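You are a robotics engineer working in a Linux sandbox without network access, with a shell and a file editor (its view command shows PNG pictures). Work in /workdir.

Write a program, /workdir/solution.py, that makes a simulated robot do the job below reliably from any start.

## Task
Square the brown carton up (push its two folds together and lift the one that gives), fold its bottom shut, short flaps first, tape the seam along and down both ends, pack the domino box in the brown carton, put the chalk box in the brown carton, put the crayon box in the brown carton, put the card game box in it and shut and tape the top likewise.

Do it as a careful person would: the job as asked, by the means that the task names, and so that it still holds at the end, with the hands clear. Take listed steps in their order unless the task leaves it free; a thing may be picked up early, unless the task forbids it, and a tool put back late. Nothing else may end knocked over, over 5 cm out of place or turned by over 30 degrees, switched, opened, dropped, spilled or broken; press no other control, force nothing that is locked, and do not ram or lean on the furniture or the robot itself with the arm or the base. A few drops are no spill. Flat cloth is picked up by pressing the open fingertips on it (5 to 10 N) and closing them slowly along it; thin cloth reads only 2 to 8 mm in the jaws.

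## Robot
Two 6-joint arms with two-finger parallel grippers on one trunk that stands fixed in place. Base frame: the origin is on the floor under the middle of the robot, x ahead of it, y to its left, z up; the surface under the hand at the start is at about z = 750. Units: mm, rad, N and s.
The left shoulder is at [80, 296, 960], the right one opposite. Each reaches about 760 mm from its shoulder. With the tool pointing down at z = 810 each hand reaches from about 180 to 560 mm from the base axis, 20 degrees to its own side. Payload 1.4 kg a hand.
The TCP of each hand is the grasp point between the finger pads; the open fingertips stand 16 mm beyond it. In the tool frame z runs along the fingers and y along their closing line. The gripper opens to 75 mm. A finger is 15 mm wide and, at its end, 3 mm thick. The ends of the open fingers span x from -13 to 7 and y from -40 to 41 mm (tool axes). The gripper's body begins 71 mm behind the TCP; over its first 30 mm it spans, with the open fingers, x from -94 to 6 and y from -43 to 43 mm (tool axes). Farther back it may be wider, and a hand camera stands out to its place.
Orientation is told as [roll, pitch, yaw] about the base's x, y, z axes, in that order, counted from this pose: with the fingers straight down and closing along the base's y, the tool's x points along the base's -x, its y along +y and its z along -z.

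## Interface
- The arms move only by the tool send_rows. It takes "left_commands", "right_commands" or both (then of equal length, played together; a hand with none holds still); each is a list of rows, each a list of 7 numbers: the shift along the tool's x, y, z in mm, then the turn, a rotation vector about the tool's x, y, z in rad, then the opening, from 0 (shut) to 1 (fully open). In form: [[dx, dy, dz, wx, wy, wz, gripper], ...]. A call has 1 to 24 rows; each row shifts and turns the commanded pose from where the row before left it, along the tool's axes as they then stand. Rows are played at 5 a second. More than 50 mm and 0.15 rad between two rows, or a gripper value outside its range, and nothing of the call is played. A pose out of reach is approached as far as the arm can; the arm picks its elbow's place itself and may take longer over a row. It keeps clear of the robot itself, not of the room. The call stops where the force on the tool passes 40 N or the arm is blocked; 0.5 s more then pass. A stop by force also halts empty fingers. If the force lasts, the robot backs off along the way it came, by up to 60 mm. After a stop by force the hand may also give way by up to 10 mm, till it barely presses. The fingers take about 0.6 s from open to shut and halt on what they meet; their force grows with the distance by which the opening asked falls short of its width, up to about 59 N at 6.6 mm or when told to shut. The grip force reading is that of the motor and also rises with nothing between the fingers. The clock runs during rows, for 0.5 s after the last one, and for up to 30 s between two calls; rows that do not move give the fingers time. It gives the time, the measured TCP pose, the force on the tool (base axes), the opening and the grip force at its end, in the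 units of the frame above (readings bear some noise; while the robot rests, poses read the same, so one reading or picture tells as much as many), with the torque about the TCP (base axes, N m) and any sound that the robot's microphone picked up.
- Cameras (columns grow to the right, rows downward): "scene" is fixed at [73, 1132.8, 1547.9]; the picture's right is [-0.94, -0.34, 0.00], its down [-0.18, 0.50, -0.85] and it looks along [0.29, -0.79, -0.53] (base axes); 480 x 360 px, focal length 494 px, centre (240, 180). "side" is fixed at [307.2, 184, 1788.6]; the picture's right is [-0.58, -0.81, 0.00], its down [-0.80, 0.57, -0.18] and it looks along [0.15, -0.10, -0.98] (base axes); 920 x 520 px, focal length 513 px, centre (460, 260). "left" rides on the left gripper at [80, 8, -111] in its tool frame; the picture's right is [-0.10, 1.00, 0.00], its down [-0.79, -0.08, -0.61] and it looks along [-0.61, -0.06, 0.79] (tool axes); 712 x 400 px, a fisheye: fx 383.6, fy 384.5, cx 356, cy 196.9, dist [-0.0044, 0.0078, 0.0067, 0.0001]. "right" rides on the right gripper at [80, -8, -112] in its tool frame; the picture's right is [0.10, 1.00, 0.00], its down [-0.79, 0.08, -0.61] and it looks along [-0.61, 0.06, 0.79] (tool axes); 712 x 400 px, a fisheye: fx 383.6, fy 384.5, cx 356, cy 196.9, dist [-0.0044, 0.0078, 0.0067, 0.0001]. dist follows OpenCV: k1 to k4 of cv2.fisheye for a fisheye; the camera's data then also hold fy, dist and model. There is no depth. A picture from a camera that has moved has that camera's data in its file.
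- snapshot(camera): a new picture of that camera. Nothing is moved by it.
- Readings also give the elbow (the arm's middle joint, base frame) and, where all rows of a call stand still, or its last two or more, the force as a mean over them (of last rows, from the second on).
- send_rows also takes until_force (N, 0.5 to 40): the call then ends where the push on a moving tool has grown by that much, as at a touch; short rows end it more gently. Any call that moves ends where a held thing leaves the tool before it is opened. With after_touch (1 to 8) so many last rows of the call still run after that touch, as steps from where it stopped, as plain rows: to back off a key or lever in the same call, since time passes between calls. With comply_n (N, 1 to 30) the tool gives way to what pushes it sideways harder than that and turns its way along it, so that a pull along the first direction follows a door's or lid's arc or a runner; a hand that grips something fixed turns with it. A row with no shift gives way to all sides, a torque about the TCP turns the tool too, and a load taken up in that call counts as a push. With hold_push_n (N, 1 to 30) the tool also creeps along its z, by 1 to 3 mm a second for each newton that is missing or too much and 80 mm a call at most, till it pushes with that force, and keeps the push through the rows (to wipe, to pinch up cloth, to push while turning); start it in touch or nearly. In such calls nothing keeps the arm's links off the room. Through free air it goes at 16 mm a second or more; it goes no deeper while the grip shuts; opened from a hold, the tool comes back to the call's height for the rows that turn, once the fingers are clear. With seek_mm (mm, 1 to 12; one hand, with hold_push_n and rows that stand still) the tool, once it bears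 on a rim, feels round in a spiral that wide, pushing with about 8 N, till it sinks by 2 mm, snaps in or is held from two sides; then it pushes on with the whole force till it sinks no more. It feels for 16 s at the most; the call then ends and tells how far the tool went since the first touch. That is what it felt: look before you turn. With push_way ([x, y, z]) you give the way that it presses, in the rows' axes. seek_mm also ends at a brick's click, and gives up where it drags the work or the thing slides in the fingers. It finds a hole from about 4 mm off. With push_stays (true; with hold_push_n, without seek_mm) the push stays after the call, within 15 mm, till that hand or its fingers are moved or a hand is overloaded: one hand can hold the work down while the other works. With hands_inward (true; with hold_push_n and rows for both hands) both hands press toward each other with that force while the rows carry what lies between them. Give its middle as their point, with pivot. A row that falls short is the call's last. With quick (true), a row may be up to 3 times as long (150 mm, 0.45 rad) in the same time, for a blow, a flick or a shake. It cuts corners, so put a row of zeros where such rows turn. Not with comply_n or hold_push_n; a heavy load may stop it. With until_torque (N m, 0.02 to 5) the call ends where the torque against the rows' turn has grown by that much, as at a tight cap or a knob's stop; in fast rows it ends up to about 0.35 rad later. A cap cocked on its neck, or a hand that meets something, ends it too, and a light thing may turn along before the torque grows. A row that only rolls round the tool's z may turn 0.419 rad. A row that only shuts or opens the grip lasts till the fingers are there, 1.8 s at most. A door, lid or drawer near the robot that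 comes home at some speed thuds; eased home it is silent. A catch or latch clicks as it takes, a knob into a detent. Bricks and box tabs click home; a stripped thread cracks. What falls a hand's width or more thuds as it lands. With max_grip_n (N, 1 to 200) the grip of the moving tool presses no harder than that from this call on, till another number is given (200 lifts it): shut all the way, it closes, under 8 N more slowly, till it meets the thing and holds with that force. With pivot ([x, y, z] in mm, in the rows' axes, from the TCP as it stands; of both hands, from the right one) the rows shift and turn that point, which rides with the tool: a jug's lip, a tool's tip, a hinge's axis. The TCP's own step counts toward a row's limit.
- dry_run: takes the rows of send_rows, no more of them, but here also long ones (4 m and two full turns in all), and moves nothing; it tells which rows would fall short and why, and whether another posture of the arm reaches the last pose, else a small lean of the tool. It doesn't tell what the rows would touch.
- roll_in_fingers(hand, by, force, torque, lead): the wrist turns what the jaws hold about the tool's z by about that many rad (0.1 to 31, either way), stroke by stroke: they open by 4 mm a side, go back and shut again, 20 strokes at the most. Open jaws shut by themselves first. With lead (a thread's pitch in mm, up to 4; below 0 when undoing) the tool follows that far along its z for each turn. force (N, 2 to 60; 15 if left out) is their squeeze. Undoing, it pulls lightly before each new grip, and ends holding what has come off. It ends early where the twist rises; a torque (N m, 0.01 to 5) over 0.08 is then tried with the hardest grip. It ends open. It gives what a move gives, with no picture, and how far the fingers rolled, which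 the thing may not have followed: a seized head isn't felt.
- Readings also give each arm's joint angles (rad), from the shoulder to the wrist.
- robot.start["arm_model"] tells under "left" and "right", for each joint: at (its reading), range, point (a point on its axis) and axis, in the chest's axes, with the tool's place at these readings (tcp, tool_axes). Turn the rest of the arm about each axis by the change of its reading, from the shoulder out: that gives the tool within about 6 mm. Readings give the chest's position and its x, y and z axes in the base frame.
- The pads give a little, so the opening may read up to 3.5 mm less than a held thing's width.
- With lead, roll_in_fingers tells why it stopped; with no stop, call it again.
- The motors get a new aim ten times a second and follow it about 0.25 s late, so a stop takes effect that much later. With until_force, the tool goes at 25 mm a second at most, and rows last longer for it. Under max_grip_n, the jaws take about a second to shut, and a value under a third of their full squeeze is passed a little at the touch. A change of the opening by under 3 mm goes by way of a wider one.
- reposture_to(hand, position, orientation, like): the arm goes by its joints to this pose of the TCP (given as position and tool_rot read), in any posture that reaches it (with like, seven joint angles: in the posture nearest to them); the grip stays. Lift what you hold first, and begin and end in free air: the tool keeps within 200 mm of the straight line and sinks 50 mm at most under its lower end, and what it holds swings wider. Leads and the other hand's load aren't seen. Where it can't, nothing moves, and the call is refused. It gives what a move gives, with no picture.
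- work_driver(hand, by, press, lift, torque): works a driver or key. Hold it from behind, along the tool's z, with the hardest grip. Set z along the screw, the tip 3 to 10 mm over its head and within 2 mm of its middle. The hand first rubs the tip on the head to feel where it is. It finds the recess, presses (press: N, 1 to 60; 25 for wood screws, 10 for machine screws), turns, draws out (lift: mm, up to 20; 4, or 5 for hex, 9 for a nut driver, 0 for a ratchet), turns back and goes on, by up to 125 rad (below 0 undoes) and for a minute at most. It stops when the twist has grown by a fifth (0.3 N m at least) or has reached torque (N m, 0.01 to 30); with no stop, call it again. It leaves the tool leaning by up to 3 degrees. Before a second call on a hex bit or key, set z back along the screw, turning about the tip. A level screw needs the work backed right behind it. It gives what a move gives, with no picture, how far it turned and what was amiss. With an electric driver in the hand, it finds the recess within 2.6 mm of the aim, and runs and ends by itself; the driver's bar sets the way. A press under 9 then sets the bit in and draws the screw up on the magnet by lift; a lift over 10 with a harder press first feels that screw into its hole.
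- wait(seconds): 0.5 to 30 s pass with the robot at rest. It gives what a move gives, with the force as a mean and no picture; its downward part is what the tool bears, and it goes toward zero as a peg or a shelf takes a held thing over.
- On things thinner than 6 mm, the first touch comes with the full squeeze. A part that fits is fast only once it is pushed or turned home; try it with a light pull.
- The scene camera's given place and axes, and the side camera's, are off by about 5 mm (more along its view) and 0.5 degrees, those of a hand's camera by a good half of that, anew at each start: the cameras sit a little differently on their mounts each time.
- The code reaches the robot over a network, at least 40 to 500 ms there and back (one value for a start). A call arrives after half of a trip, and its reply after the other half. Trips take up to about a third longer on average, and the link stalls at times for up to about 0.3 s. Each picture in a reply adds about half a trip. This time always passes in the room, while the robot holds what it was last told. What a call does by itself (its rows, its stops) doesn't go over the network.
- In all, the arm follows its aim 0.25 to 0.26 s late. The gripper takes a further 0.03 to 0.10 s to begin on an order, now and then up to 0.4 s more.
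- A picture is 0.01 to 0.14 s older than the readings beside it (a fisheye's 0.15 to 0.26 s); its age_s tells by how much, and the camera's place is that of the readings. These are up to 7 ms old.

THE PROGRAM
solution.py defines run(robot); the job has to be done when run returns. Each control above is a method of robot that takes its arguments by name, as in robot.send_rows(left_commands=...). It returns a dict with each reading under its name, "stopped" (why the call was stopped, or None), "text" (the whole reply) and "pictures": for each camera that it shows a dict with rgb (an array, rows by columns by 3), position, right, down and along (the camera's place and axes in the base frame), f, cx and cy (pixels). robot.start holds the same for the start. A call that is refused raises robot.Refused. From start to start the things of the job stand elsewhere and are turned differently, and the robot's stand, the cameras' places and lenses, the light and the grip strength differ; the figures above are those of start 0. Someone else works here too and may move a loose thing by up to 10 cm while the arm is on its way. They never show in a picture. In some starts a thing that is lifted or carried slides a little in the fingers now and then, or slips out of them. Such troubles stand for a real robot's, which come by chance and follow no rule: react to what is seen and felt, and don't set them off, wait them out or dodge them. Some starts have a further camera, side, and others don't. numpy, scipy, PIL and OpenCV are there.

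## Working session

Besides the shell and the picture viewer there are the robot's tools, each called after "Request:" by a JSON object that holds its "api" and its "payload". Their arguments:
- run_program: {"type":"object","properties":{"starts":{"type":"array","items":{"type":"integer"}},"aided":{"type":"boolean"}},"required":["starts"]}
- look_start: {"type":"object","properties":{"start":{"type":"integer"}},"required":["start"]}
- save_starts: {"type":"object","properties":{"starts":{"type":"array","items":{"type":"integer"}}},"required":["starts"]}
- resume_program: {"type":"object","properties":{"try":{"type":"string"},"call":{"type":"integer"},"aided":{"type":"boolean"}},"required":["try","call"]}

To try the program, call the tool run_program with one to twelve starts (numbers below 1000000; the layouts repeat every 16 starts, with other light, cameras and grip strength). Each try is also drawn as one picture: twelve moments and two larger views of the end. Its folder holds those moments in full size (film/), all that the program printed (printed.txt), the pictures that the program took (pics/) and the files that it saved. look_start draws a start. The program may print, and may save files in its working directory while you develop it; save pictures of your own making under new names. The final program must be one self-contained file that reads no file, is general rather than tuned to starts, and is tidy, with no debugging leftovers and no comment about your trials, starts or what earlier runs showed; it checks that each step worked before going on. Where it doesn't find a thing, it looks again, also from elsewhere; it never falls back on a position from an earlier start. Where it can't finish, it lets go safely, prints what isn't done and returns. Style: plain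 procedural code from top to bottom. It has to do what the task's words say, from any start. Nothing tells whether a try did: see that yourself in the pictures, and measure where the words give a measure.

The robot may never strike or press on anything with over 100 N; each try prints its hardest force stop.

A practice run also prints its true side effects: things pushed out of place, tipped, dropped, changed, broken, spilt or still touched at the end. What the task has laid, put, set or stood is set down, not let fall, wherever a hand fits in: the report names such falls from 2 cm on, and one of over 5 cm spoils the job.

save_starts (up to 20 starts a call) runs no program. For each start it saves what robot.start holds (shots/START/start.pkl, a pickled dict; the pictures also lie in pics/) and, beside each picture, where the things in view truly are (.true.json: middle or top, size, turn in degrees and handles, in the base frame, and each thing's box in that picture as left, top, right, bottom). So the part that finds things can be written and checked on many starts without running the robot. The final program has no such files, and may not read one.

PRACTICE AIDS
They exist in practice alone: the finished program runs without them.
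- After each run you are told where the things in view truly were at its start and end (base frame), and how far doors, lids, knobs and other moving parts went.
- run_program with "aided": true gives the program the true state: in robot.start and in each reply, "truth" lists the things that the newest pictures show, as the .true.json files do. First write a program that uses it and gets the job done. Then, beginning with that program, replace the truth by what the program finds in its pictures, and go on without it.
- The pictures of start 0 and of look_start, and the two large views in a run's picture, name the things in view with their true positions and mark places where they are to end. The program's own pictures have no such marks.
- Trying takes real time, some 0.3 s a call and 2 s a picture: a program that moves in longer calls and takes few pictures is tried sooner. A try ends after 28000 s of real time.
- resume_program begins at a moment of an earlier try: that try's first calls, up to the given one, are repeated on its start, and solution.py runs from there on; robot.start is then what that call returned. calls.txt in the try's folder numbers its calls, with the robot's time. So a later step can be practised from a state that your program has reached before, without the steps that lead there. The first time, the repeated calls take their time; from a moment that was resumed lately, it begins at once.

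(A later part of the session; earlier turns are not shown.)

```bash
cd /workdir; cat src/a_motion.py
```

```text
"""Squares up a flat carton, tapes its bottom, packs four boxes in it and tapes its top.

Lengths are in mm, forces in N and angles in degrees, apart from joint angles (rad).
An aim is (position, axes, opening, force): a pose of a hand and the force it is to exert there.
"""
from itertools import product
from math import acos, asin, atan2, cos, degrees, hypot, pi, radians, sin

import cv2
import numpy as np
from scipy.linalg import block_diag
from scipy.spatial.transform import Rotation

ZERO = np.zeros(3)
UP = np.array([0., 0., 1.])
HANDS = ('left', 'right')
CAMERAS = HANDS + ('scene', 'side')
SIDE = {'left': 1, 'right': -1}

ARM_BASE = {'left': np.array([60., 300., 960.]), 'right': np.array([60., -300., 960.])}
JOINT_LOW = np.array([-2.58, -1.536, 0.035, -1.536, -1.536, -2.059])
JOINT_HIGH = np.array([2.58, 2.059, 3.054, 1.536, 1.536, 2.059])
JOINT_STIFFNESS = np.array([80., 80., 80., 10., 10., 10.])
WRIST_TO_TCP = np.array([44., 0., 166.3])
HAND_OUTLINE = np.array([(x, y, z) for x in (-94, -44, 6) for y in (-43, 43) for z in (-71, -101)]
                        + [(x, y, z) for x, z in ((98, -105), (98, -135), (-94, -55), (-50, -30)) for y in (-14, 14)]
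                        + [(40, 0, -117), (-80, 0, -170), (-10, 0, -170), (-44, 0, -235), (0, 40, 16), (0, -40, 16)], float)
BEAM = (np.array([40., 0., 0.]), 0., (240., 840.), 885.)
NOTHING = (ZERO, 0., (1., 1.), 0.)

BOARD_TOP = 759.
BOARD_SIZE = (400., 880.)
LENGTH, WIDTH, HEIGHT, FLAP = 203.4, 143.4, 94., 70.
BOTTOM_UP_Z, UPRIGHT_Z = BOARD_TOP + 121, BOARD_TOP + 52.3
TAPING_HEADING = 153.
CREASE_TIME = 8.
CLAMP_FORCE = 6.
BOX_GRIP = 30.
BOXES = {'domino box': (115., 46., 36.), 'chalk box': (85., 45., 30.),
         'crayon box': (95., 50., 28.), 'card game box': (82., 54., 24.)}
# For each box: its place along the carton, the height of what lies under it, and the hand's pitch as it grips.
PACKING = {'domino box': (58., 2., 8), 'chalk box': (-58., 2., 20), 'crayon box': (0., 0., 20), 'card game box': (0., 28., 0)}

GUN_HUB = np.array([-110., 57.5, 0.])
GUN_HANDLE = np.array([-195., 32., -3.])
GUN_OUTLINE = np.array([(x, y, z) for x, y in ((12, 0), (-12, 35), (-60, 80), (-110, 112), (-110, 0), (-290, 32))
                        for z in (-25, 25)], float)
GUN_LYING_Z = BOARD_TOP + 27

# Brightness, warmth (red against blue) and greenness of a colour.
CHANNELS = np.array([[1, 1, 1], [1, 0, -1], [-0.577, 1.154, -0.577]])
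# Hue, its tolerance, and the least strength of a colour.
COLOURS = {'cardboard': (2, 20, 0.085), 'tape': (1, 10, 0.235), 'red': (-26, 13, 0.2), 'domino box': (-26, 14, 0.16),
           'chalk box': (95, 30, 0.08), 'crayon box': (20, 11, 0.24), 'card game box': (185, 25, 0.1)}
EDGE_HUES = {'mat': 180, **{colour: hue for colour, (hue, _, _) in COLOURS.items()}}
# How far a camera may be off: in its mount (place, turn) and its arm's joints, and from one picture to the next.
FIXED_FAULTS, HAND_FAULTS = np.repeat([3.5, 0.35, 0, 0], 3), np.repeat([2., 0.2, 1.2, 2.], 3)
FIXED_JITTER, HAND_JITTER = np.repeat([1., 0.08], 3), np.repeat([2., 0.4], 3)
NO_SHAPE = np.zeros((0, 4, 3))
LINK = 45 * np.vstack([np.eye(3), -np.eye(3), np.array(list(product((-0.6, 0.6), repeat=3)))])

arms = {}
world = {}


class Trouble(Exception):
    """A step could not be carried through."""


class Stopped(Trouble):
    """The robot ended a move by itself."""


# ---------------------------------------------------------------- geometry

def vec(*parts):
    return np.array(parts, float)


def unit(v):
    return v / np.linalg.norm(v)


def flat(v):
    return vec(v[0], v[1], 0)


def bearing(v):
    return degrees(atan2(v[1], v[0]))


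def heading(angle):
    return vec(cos(radians(angle)), sin(radians(angle)), 0)


def wrapped(angle, period=360.):
    return (angle + period / 2) % period - period / 2


def about_x(angle):
    c, s = cos(radians(angle)), sin(radians(angle))
    return np.array([[1, 0, 0], [0, c, -s], [0, s, c]])


def about_y(angle):
    c, s = cos(radians(angle)), sin(radians(angle))
    return np.array([[c, 0, s], [0, 1, 0], [-s, 0, c]])


def about_z(angle):
    c, s = cos(radians(angle)), sin(radians(angle))
    return np.array([[c, -s, 0], [s, c, 0], [0, 0, 1]])


def about(axis, angle):
    return Rotation.from_rotvec(axis * radians(angle)).as_matrix()


def turn_between(a, b):
    return Rotation.from_matrix(a.T @ b).as_rotvec()


def blend(a, b, share):
    return a @ Rotation.from_rotvec(turn_between(a, b) * share).as_matrix()


def axes(z, x):
    z = unit(z)
    x = unit(x - z * (x @ z))
    return np.column_stack([x, np.cross(z, x), z])


def block(low, high):
    return np.array([(x, y, z) for x in (low[0], high[0]) for y in (low[1], high[1]) for z in (low[2], high[2])], float)


def box_corners(name, centre, yaw):
    length, width, height = BOXES[name]
    return flat(centre) + block((-length / 2, -width / 2, BOARD_TOP), (length / 2, width / 2, BOARD_TOP + height)) @ about_z(yaw).T


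def leaning(way, lean):
    """Tool axes that point down and by lean toward way, with the camera on the low side."""
    return axes(way * sin(radians(lean)) - UP * cos(radians(lean)), -way - UP * 0.5)


def fingertip(point, tool, opening=0., force=ZERO, edge=-3.):
    """The aim that puts the fingers' ends, at x = edge, on a point."""
    return point - tool @ vec(edge, 0, 16), tool, opening, force


def shifted(aim, shift):
    return aim[0] + shift, aim[1], aim[2], ZERO


def backed(aim, distance):
    return shifted(aim, -aim[1][:, 2] * distance)


# ---------------------------------------------------------------- arm model

def arm_chain(hand, joints):
    """Pose of the tool, and each joint's axis and a point on it."""
    j = np.degrees(joints)
    turret = about_z(j[0])
    shoulder = ARM_BASE[hand] + turret[:, 0] * 20
    elbow = shoulder + (turret @ about_y(j[1]))[:, 2] * 264
    fore = elbow + turret @ about_y(j[1] + j[2]) @ vec(-60, 0, 245)
    pitched = turret @ about_y(j[1] + j[2] + j[3])
    wrist = fore + pitched[:, 2] * 74
    tool = pitched @ about_x(j[4]) @ about_z(j[5])
    hinges = [(UP, ARM_BASE[hand]), (turret[:, 1], shoulder), (turret[:, 1], elbow), (turret[:, 1], fore),
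              (pitched[:, 0], wrist), (tool[:, 2], wrist)]
    return wrist + tool @ WRIST_TO_TCP, tool, hinges


def arm_joints(hand, position, tool):
    """Joint angles for a pose and their margin to the limits; below 0 it is out of reach."""
    wrist = position - tool @ WRIST_TO_TCP - ARM_BASE[hand]
    local = about_z(-bearing(wrist)) @ tool
    sway = -asin(min(1., max(-1., local[1, 2])))
    pitch = atan2(local[0, 2], local[2, 2])
    rest = (about_y(degrees(pitch)) @ about_x(degrees(sway))).T @ local
    out, high = hypot(wrist[0], wrist[1]) - 20 - 74 * sin(pitch), wrist[2] - 74 * cos(pitch)
    upper, fore = 264., hypot(245, 60)
    stretch = (out ** 2 + high ** 2 - upper ** 2 - fore ** 2) / (2 * upper * fore)
    bend = acos(min(1., max(-1., stretch)))
    shoulder = atan2(out, high) - atan2(fore * sin(bend), upper + fore * cos(bend))
    elbow = bend + atan2(60, 245)
    joints = vec(radians(bearing(wrist)), shoulder, elbow, wrapped(pitch - shoulder - elbow, 2 * pi), sway,
                 atan2(rest[1, 0], rest[0, 0]))
    return joints, min((joints - JOINT_LOW).min(), (JOINT_HIGH - joints).min(), bend - 0.15 - max(0., stretch - 1))


def margin(hand, aim):
    return arm_joints(hand, aim[0], aim[1])[1]


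def within_reach(hand, aim, axis=None):
    """The aim, tilted outward about the fingers' ends by as little as the arm needs."""
    tip = aim[0] + aim[1][:, 2] * 16
    if axis is None:
        axis = np.cross(unit(flat(tip - ARM_BASE[hand])), UP)
    for tilt in range(0, 60, 3):
        tool = about(axis, tilt) @ aim[1]
        tilted = (tip - tool[:, 2] * 16, tool, aim[2], aim[3])
        if margin(hand, tilted) > 0.2:
            return tilted
    return aim


def joint_offsets(hand):
    """By how much the joints truly stand beyond their readings."""
    return np.radians(world['faults'][hand][6:])


def sprung_pose(hand, aim):
    """The pose to command so that the soft joints reach the aim, give its force and carry the hand's load."""
    position, tool, _, force = aim
    load, torque = arms['load'][hand], ZERO
    if load is not None:
        weight, centre, contact = load
        torque = np.cross(tool @ centre, UP * weight) + np.cross(tool @ contact, force)
        force = force + UP * weight
    joints = arm_joints(hand, position, tool)[0]
    efforts = [axis @ (np.cross(position - point, force) + torque) / 1000 for axis, point in arm_chain(hand, joints)[2]]
    return arm_chain(hand, joints + np.array(efforts) / JOINT_STIFFNESS - joint_offsets(hand))[:2]


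# ---------------------------------------------------------------- moving

def read_pose(hand):
    reply = arms['reply']
    tool = Rotation.from_euler('xyz', reply[hand + '_tool_rot']).as_matrix() @ np.diag([-1., 1., -1.])
    return np.array(reply[hand + '_position'], float), tool


def pose(hand):
    return arm_chain(hand, arm_joints(hand, *read_pose(hand))[0] + joint_offsets(hand))[:2]


def tip_position(hand):
    position, tool = pose(hand)
    return position + tool @ vec(-3, 0, 16)


def jaw_width(hand):
    return arms['reply'][hand + '_gripper_width']


def take_reply(reply):
    arms['reply'] = reply
    arms['heard'] += ' '.join(line for line in reply['text'].split('\n') if line.startswith('heard'))


def accept_pose(hand, opening):
    arms['sent'][hand] = read_pose(hand)
    arms['aim'][hand] = (*pose(hand), opening, ZERO)


def regain_pose(hand):
    """After a stop the commanded pose is known only roughly; set it anew, in free air."""
    position, tool = sprung_pose(hand, arms['aim'][hand])
    angles = Rotation.from_matrix(tool @ np.diag([-1., 1., -1.])).as_euler('xyz')
    try:
        take_reply(arms['robot'].reposture_to(hand=hand, position=position.tolist(), orientation=angles.tolist(),
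                                              like=list(arms['reply'][hand + '_joint angles'])))
    except arms['robot'].Refused:
        return
    arms['sent'][hand] = position, tool
    arms['astray'].discard(hand)


def move(step=30., rest=0, turn=0.12, grip_force=None, **ways):
    """Lead the named hands together through their lists of aims, in rows of at most step mm."""
    rows = {hand: [arms['aim'][hand]] for hand in ways}
    for leg in range(max(len(way) for way in ways.values())):
        spans = {hand: (rows[hand][-1], way[min(leg, len(way) - 1)]) for hand, way in ways.items()}
        count = 1
        for hand, (a, b) in spans.items():
            start, end = sprung_pose(hand, a), sprung_pose(hand, b)
            count = max(count, int(np.linalg.norm(end[0] - start[0]) / step + 0.999),
                        int(np.linalg.norm(turn_between(start[1], end[1])) / turn + 0.999))
        for hand, (a, b) in spans.items():
            opening = a[2] if b[2] is None else b[2]
            rows[hand] += [(a[0] + (b[0] - a[0]) * k, blend(a[1], b[1], k), opening, a[3] + (b[3] - a[3]) * k)
                           for k in np.arange(1, count + 1) / count]
    for hand in ways:
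        rows[hand] = rows[hand][1:] + [rows[hand][-1]] * rest
        if min(margin(hand, aim) for aim in rows[hand]) < -0.12:
            raise Trouble(f'the {hand} hand cannot reach')
    commands = {hand: rows_to_commands(hand, rows[hand]) for hand in ways}
    for first in range(0, len(next(iter(rows.values()))), 24):
        call = {hand + '_commands': [command for command, _ in commands[hand][first:first + 24]] for hand in ways}
        if grip_force:
            call['max_grip_n'] = grip_force
        for hand in ways:
            arms['aim'][hand] = rows[hand][first:first + 24][-1]
            arms['sent'][hand] = commands[hand][first:first + 24][-1][1]
        take_reply(arms['robot'].send_rows(**call))
        if arms['reply']['stopped'] or 'out of reach' in arms['reply']['text']:
            for hand in ways:
                accept_pose(hand, arms['aim'][hand][2])
                arms['astray'].add(hand)
            raise Stopped(arms['reply']['stopped'] or 'an arm fell short')


def move_both(stations, **pace):
    move(**{hand: [station[hand] for station in stations] for hand in HANDS}, **pace)


def rows_to_commands(hand, rows):
    commands = []
    position, tool = arms['sent'][hand]
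    for aim in rows:
        target = sprung_pose(hand, aim)
        shift, turn = tool.T @ (target[0] - position), turn_between(tool, target[1])
        shift *= min(1., 49.5 / (np.linalg.norm(shift) + 1e-9))
        turn *= min(1., 0.149 / (np.linalg.norm(turn) + 1e-9))
        position, tool = position + tool @ shift, tool @ Rotation.from_rotvec(turn).as_matrix()
        commands.append(([*map(float, shift), *map(float, turn), float(aim[2])], (position, tool)))
    return commands


def distance_to_block(points, centre, yaw, size, top):
    """How far each point lies outside an upright block; below 0 it is inside."""
    local = (points - flat(centre)) @ about_z(yaw)
    beyond = np.stack([abs(local[..., 0]) - size[0] / 2, abs(local[..., 1]) - size[1] / 2, local[..., 2] - top], -1)
    return np.linalg.norm(np.maximum(beyond, 0), axis=-1) + np.minimum(beyond.max(axis=-1), 0)


def left_fence():
    """The room left of the board, where tall things stand."""
    if world['board'] is None:
        return NOTHING
    centre, yaw = world['board']
    return centre + about_z(yaw) @ vec(100, BOARD_SIZE[1] / 2 + 225, 0), yaw, (560., 400.), 990.


def hand_points(hand, position, tool):
    return position + np.vstack([HAND_OUTLINE, *arms['held'][hand]]) @ tool.T


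def curve(controls, shares):
    a, b, c, d = controls
    return [a * (1 - k) ** 3 + 3 * b * k * (1 - k) ** 2 + 3 * c * k * k * (1 - k) + d * k ** 3 for k in shares]


def free_way(hand, goal, other_way):
    """Control points, in joint angles, of a way to an aim that bows up or aside as far as the obstacles need."""
    a, d = arm_joints(hand, *arms['aim'][hand][:2])[0], arm_joints(hand, *goal[:2])[0]
    shares = np.linspace(0, 1, 16)
    other = HANDS[hand == 'left']
    others = np.array([hand_points(other, *arm_chain(other, joints)[:2]) for joints in curve(other_way, shares)])

    def cost(controls):
        way = curve(controls, shares)
        points = np.array([hand_points(hand, *arm_chain(hand, joints)[:2]) for joints in way])
        rooms = [distance_to_block(points, *obstacle).min(axis=1) for obstacle in (BEAM, world['bulk'], left_fence())]
        rooms.append(points[..., 2].min(axis=1) - BOARD_TOP - 60)
        rooms.append(np.linalg.norm(points[:, :, None] - others[:, None], axis=3).min(axis=(1, 2)) - 40)
        return (np.maximum(0, 40 - np.array(rooms)) ** 2).sum() + 60 * np.linalg.norm(np.diff(way, axis=0), axis=1).sum()

    def options(joints, toward):
        plain = joints + (toward - joints) / 3
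        bows = [vec(turn, -rise, -rise * bend, rise * (1 + bend) * keep, 0, 0) for turn in (0, 0.4, -0.4)
                for rise, bend, keep in ((0, 0, 0), (0.4, 0, 1), (0.3, 1, 0.5), (0.7, 0.3, 0.7))]
        return [plain] + [np.clip(joints + bow, JOINT_LOW + 0.05, JOINT_HIGH - 0.05) for bow in bows[1:]]

    controls = [a, options(a, d)[0], options(d, a)[0], d]
    for _ in range(2):
        controls = min(([a, b, controls[2], d] for b in options(a, d)), key=cost)
        controls = min(([a, controls[1], c, d] for c in options(d, a)), key=cost)
    return controls


def swing(**goals):
    """Take the named hands to their aims by the joints, through free air."""
    ways = {}
    for hand in HANDS:
        goal = goals.get(hand, arms['aim'][hand])
        if hand in goals and margin(hand, goal) < 0:
            raise Trouble(f'the {hand} hand cannot reach')
        ways[hand] = np.linspace(arm_joints(hand, *arms['aim'][hand][:2])[0], arm_joints(hand, *goal[:2])[0], 4)
    fine = np.linspace(0, 1, 60)
    effort = 1e-6
    for hand, goal in goals.items():
        ways[hand] = free_way(hand, goal, ways[HANDS[hand == 'left']])
        poses = [arm_chain(hand, joints)[:2] for joints in curve(ways[hand], fine)]
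        effort = np.maximum(effort, [max(np.linalg.norm(b[0] - a[0]) / 42, np.linalg.norm(turn_between(a[1], b[1])) / 0.135)
                                     for a, b in zip(poses, poses[1:])])
    done = np.concatenate([[0], np.cumsum(effort)])
    shares = np.interp(np.linspace(0, done[-1], int(done[-1]) + 2)[1:], done, fine)
    move(step=48, turn=0.147, **{hand: [(*arm_chain(hand, joints)[:2], goal[2], ZERO) for joints in curve(ways[hand], shares)]
                                 for hand, goal in goals.items()})
    for hand in arms['astray'] & set(goals):
        regain_pose(hand)


def settle(hand, aim, slack=2.):
    """Work off the joints' friction until the hand stands at the aim; gives the offset that it took."""
    offset = arms['aim'][hand][0] - aim[0]
    for _ in range(3):
        error = aim[0] - pose(hand)[0]
        if np.linalg.norm(error) < slack or np.linalg.norm(offset + error) > 20:
            break
        offset = offset + error
        move(**{hand: [shifted(aim, offset)]})
    return offset


def set_jaws(hand, opening, force=None):
    position, tool, _, push = arms['aim'][hand]
    move(rest=1, grip_force=force, **{hand: [(position, tool, opening, push)]})


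def dwell(seconds):
    take_reply(arms['robot'].wait(seconds=seconds))


def watch_aim(hand, spot):
    """A raised pose, clear of the work, from which the hand's camera overlooks a spot."""
    joints = vec(radians(bearing(spot - ARM_BASE[hand])), -0.15, np.interp(world['bulk'][3], [870, 1000], [1.62, 1.4]), 1.47, 0, 0)
    return (*arm_chain(hand, joints)[:2], 1., ZERO)


def withdraw(*hands):
    swing(**{hand: watch_aim(hand, world['spot']) for hand in hands})


def make_way(hand, spot):
    """Turn the other arm aside if it stands where this one has to reach."""
    other = HANDS[hand == 'left']
    line = np.linspace(ARM_BASE[hand], spot, 12)[:, :2]

    def room(aim):
        return np.linalg.norm(hand_points(other, *aim[:2])[:, None, :2] - line, axis=2).min()

    if room(arms['aim'][other]) < 130:
        aims = [watch_aim(other, ARM_BASE[other] + heading(SIDE[hand] * turn)) for turn in (40, 30, 20, 10, 0)]
        swing(**{other: next((aim for aim in aims if room(aim) > 140), aims[-1])})
```

```bash
cd /workdir; cat src/b_vision.py
```

```text
# ---------------------------------------------------------------- pictures

def project(view, points):
    """The pixels at which points appear."""
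    local = (points - view['position']) @ view['axes']
    aside = np.hypot(local[..., 0], local[..., 1]) + 1e-9
    angle = np.arctan2(aside, local[..., 2])
    if view['dist'] is None:
        radius = np.tan(np.minimum(angle, 1.3))
    else:
        radius = angle * np.polyval([*view['dist'][::-1], 1], np.minimum(angle, 1.3) ** 2)
    return local[..., :2] * (radius / aside)[..., None] * view['focal'] + view['centre']


def sample(image, pixels):
    """An image's values at pixels; 0 outside it."""
    grid = pixels.reshape(-1, pixels.shape[-2], 2).astype(np.float32)
    values = cv2.remap(image, grid[..., 0], grid[..., 1], cv2.INTER_LINEAR)
    return values.reshape(pixels.shape[:-1] + image.shape[2:])


def robot_parts(camera):
    """Clouds of points, each round a part of the robot that may hide something from a camera."""
    parts = [block((-80, -425, 820), (160, 425, BEAM[3]))] if camera not in HANDS else []
    for hand in HANDS:
        position, tool = pose(hand)
        inner = jaw_width(hand) / 2
        finger = np.vstack([block((-13, inner, 16), (7, inner + 4, 16)), block((-94, inner + 3, -58), (8, inner + 27, -71))])
        pieces = [finger, finger * vec(1, -1, 1), block((-96, -52, -71), (8, 52, -101))]
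        if camera != hand:
            pieces += [block((-80, -40, -100), (-5, 40, -270)), block((-140, -36, -125), (-44, 36, -205)),
                       block((0, -18, -100), (100, 18, -138))]
            hinges = arm_chain(hand, arm_joints(hand, position, tool)[0])[2]
            shoulder, elbow, fore = (point for _, point in hinges[1:4])
            crook = elbow + about(hinges[2][0], -76) @ unit(fore - elbow) * 60
            parts += [np.vstack([point + LINK for point in link]) for link in ((shoulder, elbow), (elbow, crook, fore))]
        parts += [position + piece @ tool.T for piece in pieces]
    return parts


def camera_place(camera, picture):
    """A camera's true position and axes, and how these would change with each of its faults."""
    turn, _, back = np.linalg.svd(np.column_stack([picture[key] for key in ('right', 'down', 'along')]))
    position, turn, joints = vec(*picture['position']), turn @ back, np.zeros((6, 6))
    if camera in HANDS:
        (read, read_tool), (true, tool) = read_pose(camera), pose(camera)
        position, turn = true + tool @ read_tool.T @ (position - read), tool @ read_tool.T @ turn
        hinges = arm_chain(camera, arm_joints(camera, true, tool)[0])[2]
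        joints = np.array([[*np.radians(np.cross(axis, position - point)), *axis] for axis, point in hinges]).T
    mount = block_diag(turn, turn)
    return shifted_camera(position, turn, mount @ world['faults'][camera][:6]), np.hstack([mount, joints])


def shifted_camera(position, turn, error):
    return position + error[:3], Rotation.from_rotvec(np.radians(error[3:])).as_matrix() @ turn


def corrected(view, error):
    """The view from a camera that is shifted and turned a little from its expected place."""
    position, turn = shifted_camera(*view['expected'], error)
    return {**view, 'error': error, 'position': position, 'axes': turn}


def as_view(camera, picture):
    """A picture with its colours balanced on grey things, and the mask of what the robot leaves in sight."""
    expected, sway = camera_place(camera, picture)
    view = corrected({'name': camera, 'expected': expected, 'sway': sway, 'focal': vec(picture['f'], picture.get('fy', picture['f'])),
                      'centre': vec(picture['cx'], picture['cy']) - 0.5, 'dist': picture.get('dist')}, np.zeros(6))
    rgb = cv2.GaussianBlur(picture['rgb'].astype(np.float32), (0, 0), 0.8) + 4
    grey = rgb[(np.ptp(rgb, axis=2) < 0.22 * rgb.mean(axis=2)) & (abs(rgb.mean(axis=2) - 75) < 45)]
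    if len(grey) > 500:
        rgb *= np.median(grey.mean(axis=1, keepdims=True) / grey, axis=0)
    channels = rgb @ CHANNELS.T.astype(np.float32)
    view['chroma'] = channels[..., 1:] / channels[..., :1]
    light = cv2.GaussianBlur(channels[..., 0], (0, 0), 2)[..., None]
    view['slopes'] = [cv2.Sobel(channels, -1, x, y, scale=1 / 8) / light for x, y in ((1, 0), (0, 1))]
    hidden = np.zeros(rgb.shape[:2], np.uint8)
    for part in robot_parts(camera):
        cloud = (part[:, None] + (part[None] - part[:, None]) * np.linspace(0, 0.5, 4)[:, None, None, None]).reshape(-1, 3)
        rays = cloud - view['position']
        cloud = cloud[rays @ view['axes'][:, 2] > 0.3 * np.linalg.norm(rays, axis=1)]
        if len(cloud) > 2:
            cv2.fillConvexPoly(hidden, cv2.convexHull(project(view, cloud).astype(np.int32)), 1)
    hidden[[0, -1]], hidden[:, [0, -1]] = 1, 1
    view['clear'] = 1 - cv2.dilate(hidden, np.ones((7, 7), np.uint8)).astype(np.float32)
    return view


def likeness(view, colour):
    """For each pixel, from 0 to 1, how well it has a colour."""
    hue, tolerance, weakest = COLOURS[colour]
    strength = np.linalg.norm(view['chroma'], axis=2)
    miss = abs(wrapped(np.degrees(np.arctan2(view['chroma'][..., 1], view['chroma'][..., 0])) - hue))
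    return np.clip((strength - weakest) / 0.04 + 0.5, 0, 1) * np.clip((tolerance - miss) / 8 + 0.5, 0, 1)


# ---------------------------------------------------------------- fitting shapes to pictures
# A shape is an array of faces, each a parallelogram given by its four corners.

def placed(faces, x, y, yaw):
    return vec(x, y, 0) + faces @ about_z(yaw).T


def walls(ring, low, high):
    """Upright faces between the (x, y) points of a line."""
    return np.array([[(*a, low), (*b, low), (*b, high), (*a, high)] for a, b in zip(ring, ring[1:])], float)


def cuboid(low, high):
    ring = [(low[0], low[1]), (high[0], low[1]), (high[0], high[1]), (low[0], high[1])]
    return np.vstack([walls(ring + ring[:1], low[2], high[2]), [[(*corner, z) for corner in ring] for z in (high[2], low[2])]])


def disc(centre, radius):
    rim = [centre + heading(angle) * radius for angle in range(0, 360, 20)]
    return np.array([[rim[k - 1], rim[k], rim[k + 8], rim[k + 9]] for k in range(9)])


def spread_over(faces, spacing):
    """Points all over a shape."""
    points = []
    for a, b, _, d in faces:
        u, v = ((np.arange(count) + 0.5) / count for count in (int(np.linalg.norm(end - a) / spacing) + 1 for end in (b, d)))
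        points.append((a + u[:, None, None] * (b - a) + v[:, None] * (d - a)).reshape(-1, 3))
    return np.vstack(points)


def lead_of(faces, origin, points):
    """How far before each point a shape cuts the line of sight to it; -inf where the line misses."""
    corner, a, b = faces[:, 0], faces[:, 1] - faces[:, 0], faces[:, 3] - faces[:, 0]
    normal = np.cross(a, b)
    rays = points - origin
    share = ((corner - origin) * normal).sum(axis=1) / (rays @ normal.T + 1e-9)
    hits = origin + share[..., None] * rays[:, None] - corner
    scale = (normal ** 2).sum(axis=1, keepdims=True)
    inside = [abs((hits * dual / scale).sum(axis=2) - 0.5) < 0.5 for dual in (np.cross(b, normal), np.cross(normal, a))]
    return np.where(inside[0] & inside[1] & (share > 0), 1 - share, -np.inf).max(axis=1) * np.linalg.norm(rays, axis=1)


def edge_marks(faces, spacing):
    """Marks along a shape's edges, each as the numbers of the edge's two corners and a share of the way."""
    corners, done, marks = faces.reshape(-1, 3), set(), []
    for first in range(len(corners)):
        second = first - first % 4 + (first + 1) % 4
        middle = tuple(np.round(corners[first] + corners[second]))
        count = int(np.linalg.norm(corners[second] - corners[first]) / spacing + 0.7) * (middle not in done)
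        done.add(middle)
        marks += [(first, second, (k + 0.5) / count) for k in range(count)]
    return np.array(marks)


def marked(faces, marks):
    """The points at marks, and the ways along their edges."""
    a, b = (faces.reshape(-1, 3)[marks[:, k].astype(int)] for k in (0, 1))
    return a + (b - a) * marks[:, 2:], (b - a) / np.linalg.norm(b - a, axis=1, keepdims=True)


def match_edges(view, faces, marks, colour, reach, screen):
    """Look within reach across a shape's visible edges for the edges in a picture.

    Gives the marks in sight, and for each the pixel found, the picture's normal in mm a pixel, and how clear the edge is.
    """
    points, ways = marked(faces, marks)
    across = np.cross(ways, points - view['position'])
    slant = np.linalg.norm(across, axis=1) / np.linalg.norm(points - view['position'], axis=1)
    across /= np.linalg.norm(across, axis=1, keepdims=True) + 1e-9
    sides = [np.isfinite(lead_of(faces, view['position'], points + across * step)) * 1. for step in (2, -2)]
    inward = sides[0] - sides[1]
    pixels = project(view, points)
    seen = (lead_of(screen, view['position'], points) < 5) & (sample(view['clear'], pixels) > 0.9) & (slant > 0.25)
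    if colour != 'cardboard':
        seen &= inward != 0
    if not seen.any():
        return marks[seen], np.zeros((0, 2)), np.zeros((0, 2)), np.zeros(0)
    points, ways, across, inward, pixels = (part[seen] for part in (points, ways, across, inward, pixels))
    along = project(view, points + ways) - pixels
    normal = along[:, ::-1] * vec(1, -1) / np.linalg.norm(along, axis=1, keepdims=True)
    scale = ((project(view, points + across) - pixels) * normal).sum(axis=1, keepdims=True)
    offsets = np.linspace(-reach, reach, 21 + 2 * reach)
    probes = pixels[:, None] + (normal * scale)[:, None] * offsets[:, None]
    slope = sum(sample(view['slopes'][k], probes + along[:, None] * step) * (normal * np.sign(scale))[:, None, k, None]
                for k in (0, 1) for step in (-3, 0, 3)) / 3
    if colour == 'cardboard':
        strength = np.hypot(slope[..., 0] * 0.3, slope[..., 1])
    else:
        strength = slope[..., 1:] @ heading(EDGE_HUES[colour])[:2] * inward[:, None]
    strength = strength * sample(view['clear'], probes)
    peaks = np.pad((strength[:, 1:-1] >= strength[:, :-2]) & (strength[:, 1:-1] >= strength[:, 2:]), ((0, 0), (1, 1)))
    clearness = np.maximum(0, 1 - 0.006 / np.maximum(strength, 1e-6)) * peaks
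    best = np.arange(len(points)), (clearness * np.exp(-(offsets / reach) ** 2 / 2)).argmax(axis=1)
    return marks[seen], probes[best], normal / scale, clearness[best]


def fit(views, parts, guess, spread, reaches, screen=NO_SHAPE, faults=None):
    """Adjust some numbers, and the cameras' places, until shapes lie on their edges in the pictures.

    parts(numbers) gives (shape, colour, spacing of marks) for each thing, and spread tells how far the guess may be off.
    Each column of faults is a further way in which the cameras may be off together.
    Gives the numbers, the share of the last thing's edges that were found, and the amount of each fault.
    """
    count = len(guess)
    prior = np.concatenate([guess, np.zeros(6 * len(views))])
    state = np.concatenate([guess] + [view['error'] for view in views])
    freedom = np.diag(np.concatenate([spread] + [HAND_JITTER if view['name'] in HANDS else FIXED_JITTER for view in views]))
    if faults is not None:
        freedom = np.hstack([freedom, np.pad(faults, ((count, 0), (0, 0)))])
    marks = [edge_marks(faces, spacing) for faces, _, spacing in parts(guess)]

    def misses(things, camera, matches):
        return np.concatenate([((project(camera, marked(faces, found[0])[0]) - found[1]) * found[2]).sum(axis=1)
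                               for (faces, _, _), found in zip(things, matches)])

    for reach in reaches:
        things, nudged = parts(state[:count]), [parts(state[:count] + nudge) for nudge in np.eye(count) * 0.01]
        solid = np.vstack([faces for faces, _, _ in things] + [screen])
        miss, clearness, last, by_numbers, by_camera = [], [], [], [], []
        for view in views:
            matches = [match_edges(view, faces, spots, colour, reach, solid) for (faces, colour, _), spots in zip(things, marks)]
            miss.append(misses(things, view, matches))
            clearness += [found[3] for found in matches]
            last += [np.full(len(found[3]), found is matches[-1]) for found in matches]
            by_numbers.append(np.reshape([misses(other, view, matches) - miss[-1] for other in nudged], (count, len(miss[-1]))).T)
            by_camera.append(np.transpose([misses(things, corrected(view, view['error'] + nudge), matches) - miss[-1]
                                           for nudge in np.eye(6) * 0.01]))
        slopes = np.hstack([np.vstack(by_numbers), block_diag(*by_camera)]) / 0.01
        miss, clearness, last = np.concatenate(miss), np.concatenate(clearness), np.concatenate(last)
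        at_prior, pulls = miss - slopes @ (state - prior), slopes @ freedom
        for width in np.linspace(0.6, 0.2, 6) * max(reach, 6):
            weighted = pulls.T * clearness / (1 + (miss / width) ** 2) ** 2 / 16
            amounts = -np.linalg.solve(weighted @ pulls + np.eye(len(weighted)), weighted @ at_prior)
            miss = at_prior + pulls @ amounts
        state = prior + freedom @ amounts
        views[:] = [corrected(view, error) for view, error in zip(views, state[count:].reshape(-1, 6))]
    return state[:count], (last & (clearness > 0.3) & (abs(miss) < 2.5)).sum() / (last.sum() + 10), amounts[len(state):]


def search(views, maps, points, weights, xs, ys, yaws):
    """The score, place and yaw, out of a grid, at which points fall best on the views' maps."""
    places = np.array([(x, y, 0) for x in xs for y in ys])
    best = (-np.inf,)
    for yaw in yaws:
        cloud = places[:, None] + points @ about_z(yaw).T
        scores = sum(sample(image * view['clear'], project(view, cloud)) @ weights for view, image in zip(views, maps))
        best = max(best, (scores.max() / abs(weights).sum(), *places[scores.argmax(), :2], yaw))
    return best


def around(middle, reach, step):
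    return middle + np.arange(-reach, reach + 1, step)


# ---------------------------------------------------------------- the board

def mat_faces(room=0.):
    x, y = np.array(BOARD_SIZE) / 2 - 13.5 + room
    return np.array([[(x, y, BOARD_TOP), (-x, y, BOARD_TOP), (-x, -y, BOARD_TOP), (x, -y, BOARD_TOP)]])


def mat_part():
    centre, yaw = world['board']
    return placed(mat_faces(), *centre[:2], yaw), 'mat', 20


def find_board(views):
    """Find the dark mat in its wooden frame, and from its edges in all the views the faults of cameras and joints."""
    rings = [marked(mat_faces(room), edge_marks(mat_faces(), 50))[0] for room in (-22, 22)]
    maps = [cv2.blur(1 - 2 * np.clip((view['chroma'][..., 0] - 0.03) / 0.05, 0, 1), (5, 5)) for view in views]
    _, *place = search(views, maps, np.vstack(rings), np.repeat([1., -1.], len(rings[0])),
                       around(450, 160, 10), around(0, 240, 10), around(0, 12, 3))
    spreads = {camera: HAND_FAULTS if camera in HANDS else FIXED_FAULTS for camera in CAMERAS}
    faults = np.vstack([np.hstack([view['sway'] * spreads[camera] * (camera == view['name']) for camera in CAMERAS]) for view in views])
    (x, y, yaw), support, amounts = fit(views, lambda place: [(placed(mat_faces(), *place), 'mat', 16)], place, (30, 30, 5),
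                                        (60, 45, 30, 20, 12, 8, 5, 4), faults=faults)
    if support < 0.45:
        return False
    world['board'] = vec(x, y, 0), yaw
    for camera, amount in zip(CAMERAS, amounts.reshape(-1, 12)):
        world['faults'][camera] = world['faults'][camera] + amount * spreads[camera]
    views[:] = [corrected({**view, 'expected': (view['position'], view['axes'])}, np.zeros(6)) for view in views]
    world['debug'] = support
    return True


def align(views):
    fit(views, lambda _: [mat_part()], [], [], (16, 9), world['shape'])


def on_whole_board(step):
    centre = world['board'][0]
    return around(centre[0], BOARD_SIZE[0] / 2 + 20, step), around(centre[1], BOARD_SIZE[1] / 2 + 20, step)


def near(centre, reach, step):
    return around(centre[0], reach, step), around(centre[1], reach, step)


# ---------------------------------------------------------------- boxes and tape gun

def box_faces(name):
    length, width, height = BOXES[name]
    return cuboid((-length / 2, -width / 2, BOARD_TOP), (length / 2, width / 2, BOARD_TOP + height))


def gun_faces():
    """The red parts, and the tape, in the gun's axes."""
    hub = GUN_HUB + vec(6, 1, 0)
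    roll = [(hub + heading(angle) * 54)[:2] for angle in range(0, 361, 20)]
    return (np.vstack([disc(hub + UP * 26, 37), cuboid((-292, 22, -19), (-167, 42, 19))]),
            np.vstack([walls(roll, -24, 24), disc(hub + UP * 24, 54), disc(hub - UP * 24, 54)]))


def lying(faces):
    """A part of the gun as it lies, from the foot of its hub."""
    return faces - GUN_HUB + UP * GUN_LYING_Z


def hide(view, faces):
    """A mask without what a shape covers."""
    mask = np.ones_like(view['clear'])
    for face in faces:
        rim = np.vstack([np.linspace(face[k - 1], face[k], 6) for k in range(4)])
        cv2.fillPoly(mask, [project(view, rim).astype(np.int32)], 0)
    return cv2.erode(mask, np.ones((9, 9), np.uint8))


def filled(mask):
    """Each patch of a mask filled out to its convex outline, as a box is without its print."""
    patches = np.zeros_like(mask)
    for contour in cv2.findContours((mask > 0.5).astype(np.uint8), cv2.RETR_EXTERNAL, cv2.CHAIN_APPROX_SIMPLE)[0]:
        if cv2.contourArea(contour) > 12:
            cv2.fillConvexPoly(patches, cv2.convexHull(contour), 1)
    return patches


def locate_box(views, name, places):
    faces = box_faces(name)
    gun = placed(lying(np.vstack(gun_faces())), *world['gun'][0][:2], world['gun'][1])
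    maps = [filled(likeness(view, name) * (hide(view, gun) if name == 'domino box' else 1)) for view in views]
    points = spread_over(faces[:5], 24)
    weights = np.ones(len(points))
    _, x, y, _ = search(views, maps, points, weights, *places, (0, 60, 120))
    score, *place = search(views, maps, points, weights, *near((x, y), 36, 6), range(0, 180, 10))
    if score < 0.3:
        return False
    plain = [{**view, 'slopes': [slope * (1 - cv2.erode(patch, np.ones((9, 9), np.uint8)))[..., None] for slope in view['slopes']]}
             for view, patch in zip(views, maps)]
    (x, y, yaw), support, _ = fit(plain, lambda place: [mat_part(), (placed(faces, *place), name, 6)], place, (20, 20, 20),
                               (16, 10, 6, 4), np.vstack([world['shape'], gun]))
    world['debug'] = score, support
    if support > 0.45:
        world['boxes'][name] = vec(x, y, 0), yaw
    return support > 0.45


def locate_gun(views, places):
    red, tape = (lying(faces) for faces in gun_faces())
    maps = [likeness(view, 'red') - likeness(view, 'tape') for view in views]
    clouds = [spread_over(red[:9], 20), spread_over(red[[-2]], 10), spread_over(tape[:18:2], 30)]
    points = np.vstack(clouds)
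    weights = np.concatenate([np.full(len(cloud), sign / len(cloud)) for cloud, sign in zip(clouds, (1, 1, -1))])
    _, x, y, _ = search(views, maps, points, weights, *places, range(0, 360, 60))
    score, *place = search(views, maps, points, weights, *near((x, y), 24, 6), range(-180, 180, 5))
    if score < 0.3:
        return False
    (x, y, yaw), support, _ = fit(views, lambda place: [mat_part(), (placed(red, *place), 'red', 6)], place, (20, 20, 15),
                               (14, 9, 6, 4), np.vstack([world['shape'], placed(tape[:18] - UP * 8, *place)]))
    world['debug'] = score, support
    if support > 0.35:
        world['gun'] = vec(x, y, 0), yaw
    return support > 0.35


# ---------------------------------------------------------------- carton

def carton_faces(corner=90., upper=(0, 0, 0, 0), thickness=2.):
    """Walls, upper flaps and lower flaps about the carton's middle: its long walls run along x, and it is open along z.

    Each four come in the order long, short, long, short.
    """
    ring = [vec(a * LENGTH / 2, b * thickness, 0) + heading(corner) * b * 70 for a, b in ((1, 1), (-1, 1), (-1, -1), (1, -1), (1, 1))]
    sides, ups, downs = [], [], []
    for k, (a, b) in enumerate(zip(ring, ring[1:])):
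        hinge, inward = UP * (HEIGHT / 2 + 3.5 * (1 - k % 2)), np.cross(UP, unit(b - a))
        sides.append([a - hinge, b - hinge, b + hinge, a + hinge])
        for flaps, sign, angle in ((ups, 1, upper[k]), (downs, -1, 0)):
            reach = (UP * sign * cos(radians(angle)) + inward * sin(radians(angle))) * (FLAP + 1.5)
            flaps.append([a + hinge * sign, b + hinge * sign, b + hinge * sign + reach, a + hinge * sign + reach])
    return np.array(sides + ups + downs)


def tube_faces(x, y, yaw, angle):
    """The carton lying open-ended on a long wall, its short walls risen by an angle."""
    faces = carton_faces(180 - angle, thickness=3.5)[..., [2, 0, 1]]
    return placed(faces + UP * (BOARD_TOP + 3.5) + corner_offset(angle) / 2, x, y, yaw)


def side_faces(x, y, way):
    """The carton lying on a long wall with its shut bottom ahead."""
    return placed(carton_faces(upper=(90, 90, 90, 90))[..., [2, 0, 1]] + UP * (BOARD_TOP + WIDTH / 2), x, y, way - 90)


def standing_faces(level, x, y, way, corner, *flaps):
    faces = carton_faces(corner, flaps) if level == BOTTOM_UP_Z else carton_faces(corner, flaps)[:8]
    return placed(faces + UP * level, x, y, way)


def best_place(views, faces, places, yaws):
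    """Where a shape of the carton covers the most cardboard and the least of anything else."""
    maps = [cv2.blur(likeness(view, 'cardboard') * 2 - 1, (5, 5)) for view in views]
    points = spread_over(faces, 48)
    return search(views, maps, points, np.ones(len(points)), *places, yaws)


def fit_carton(views, shape, guess, spread, reaches):
    return fit(views, lambda numbers: [mat_part(), (shape(*numbers), 'cardboard', 12)], guess, spread, reaches)[:2]


def locate_tube(views, places, yaws, angles):
    trials = []
    for angle in angles:
        _, *place = best_place(views, tube_faces(0, 0, 0, angle), places, yaws)
        cameras = list(views)
        trials.append((*fit_carton(cameras, tube_faces, [*place, angle], (20, 20, 6, 8), (20, 12, 7, 4)), cameras))
    numbers, support, views[:] = max(trials, key=lambda trial: trial[1])
    world['debug'] = [(angle, round(trial[1], 2)) for angle, trial in zip(angles, trials)]
    return numbers, support
```

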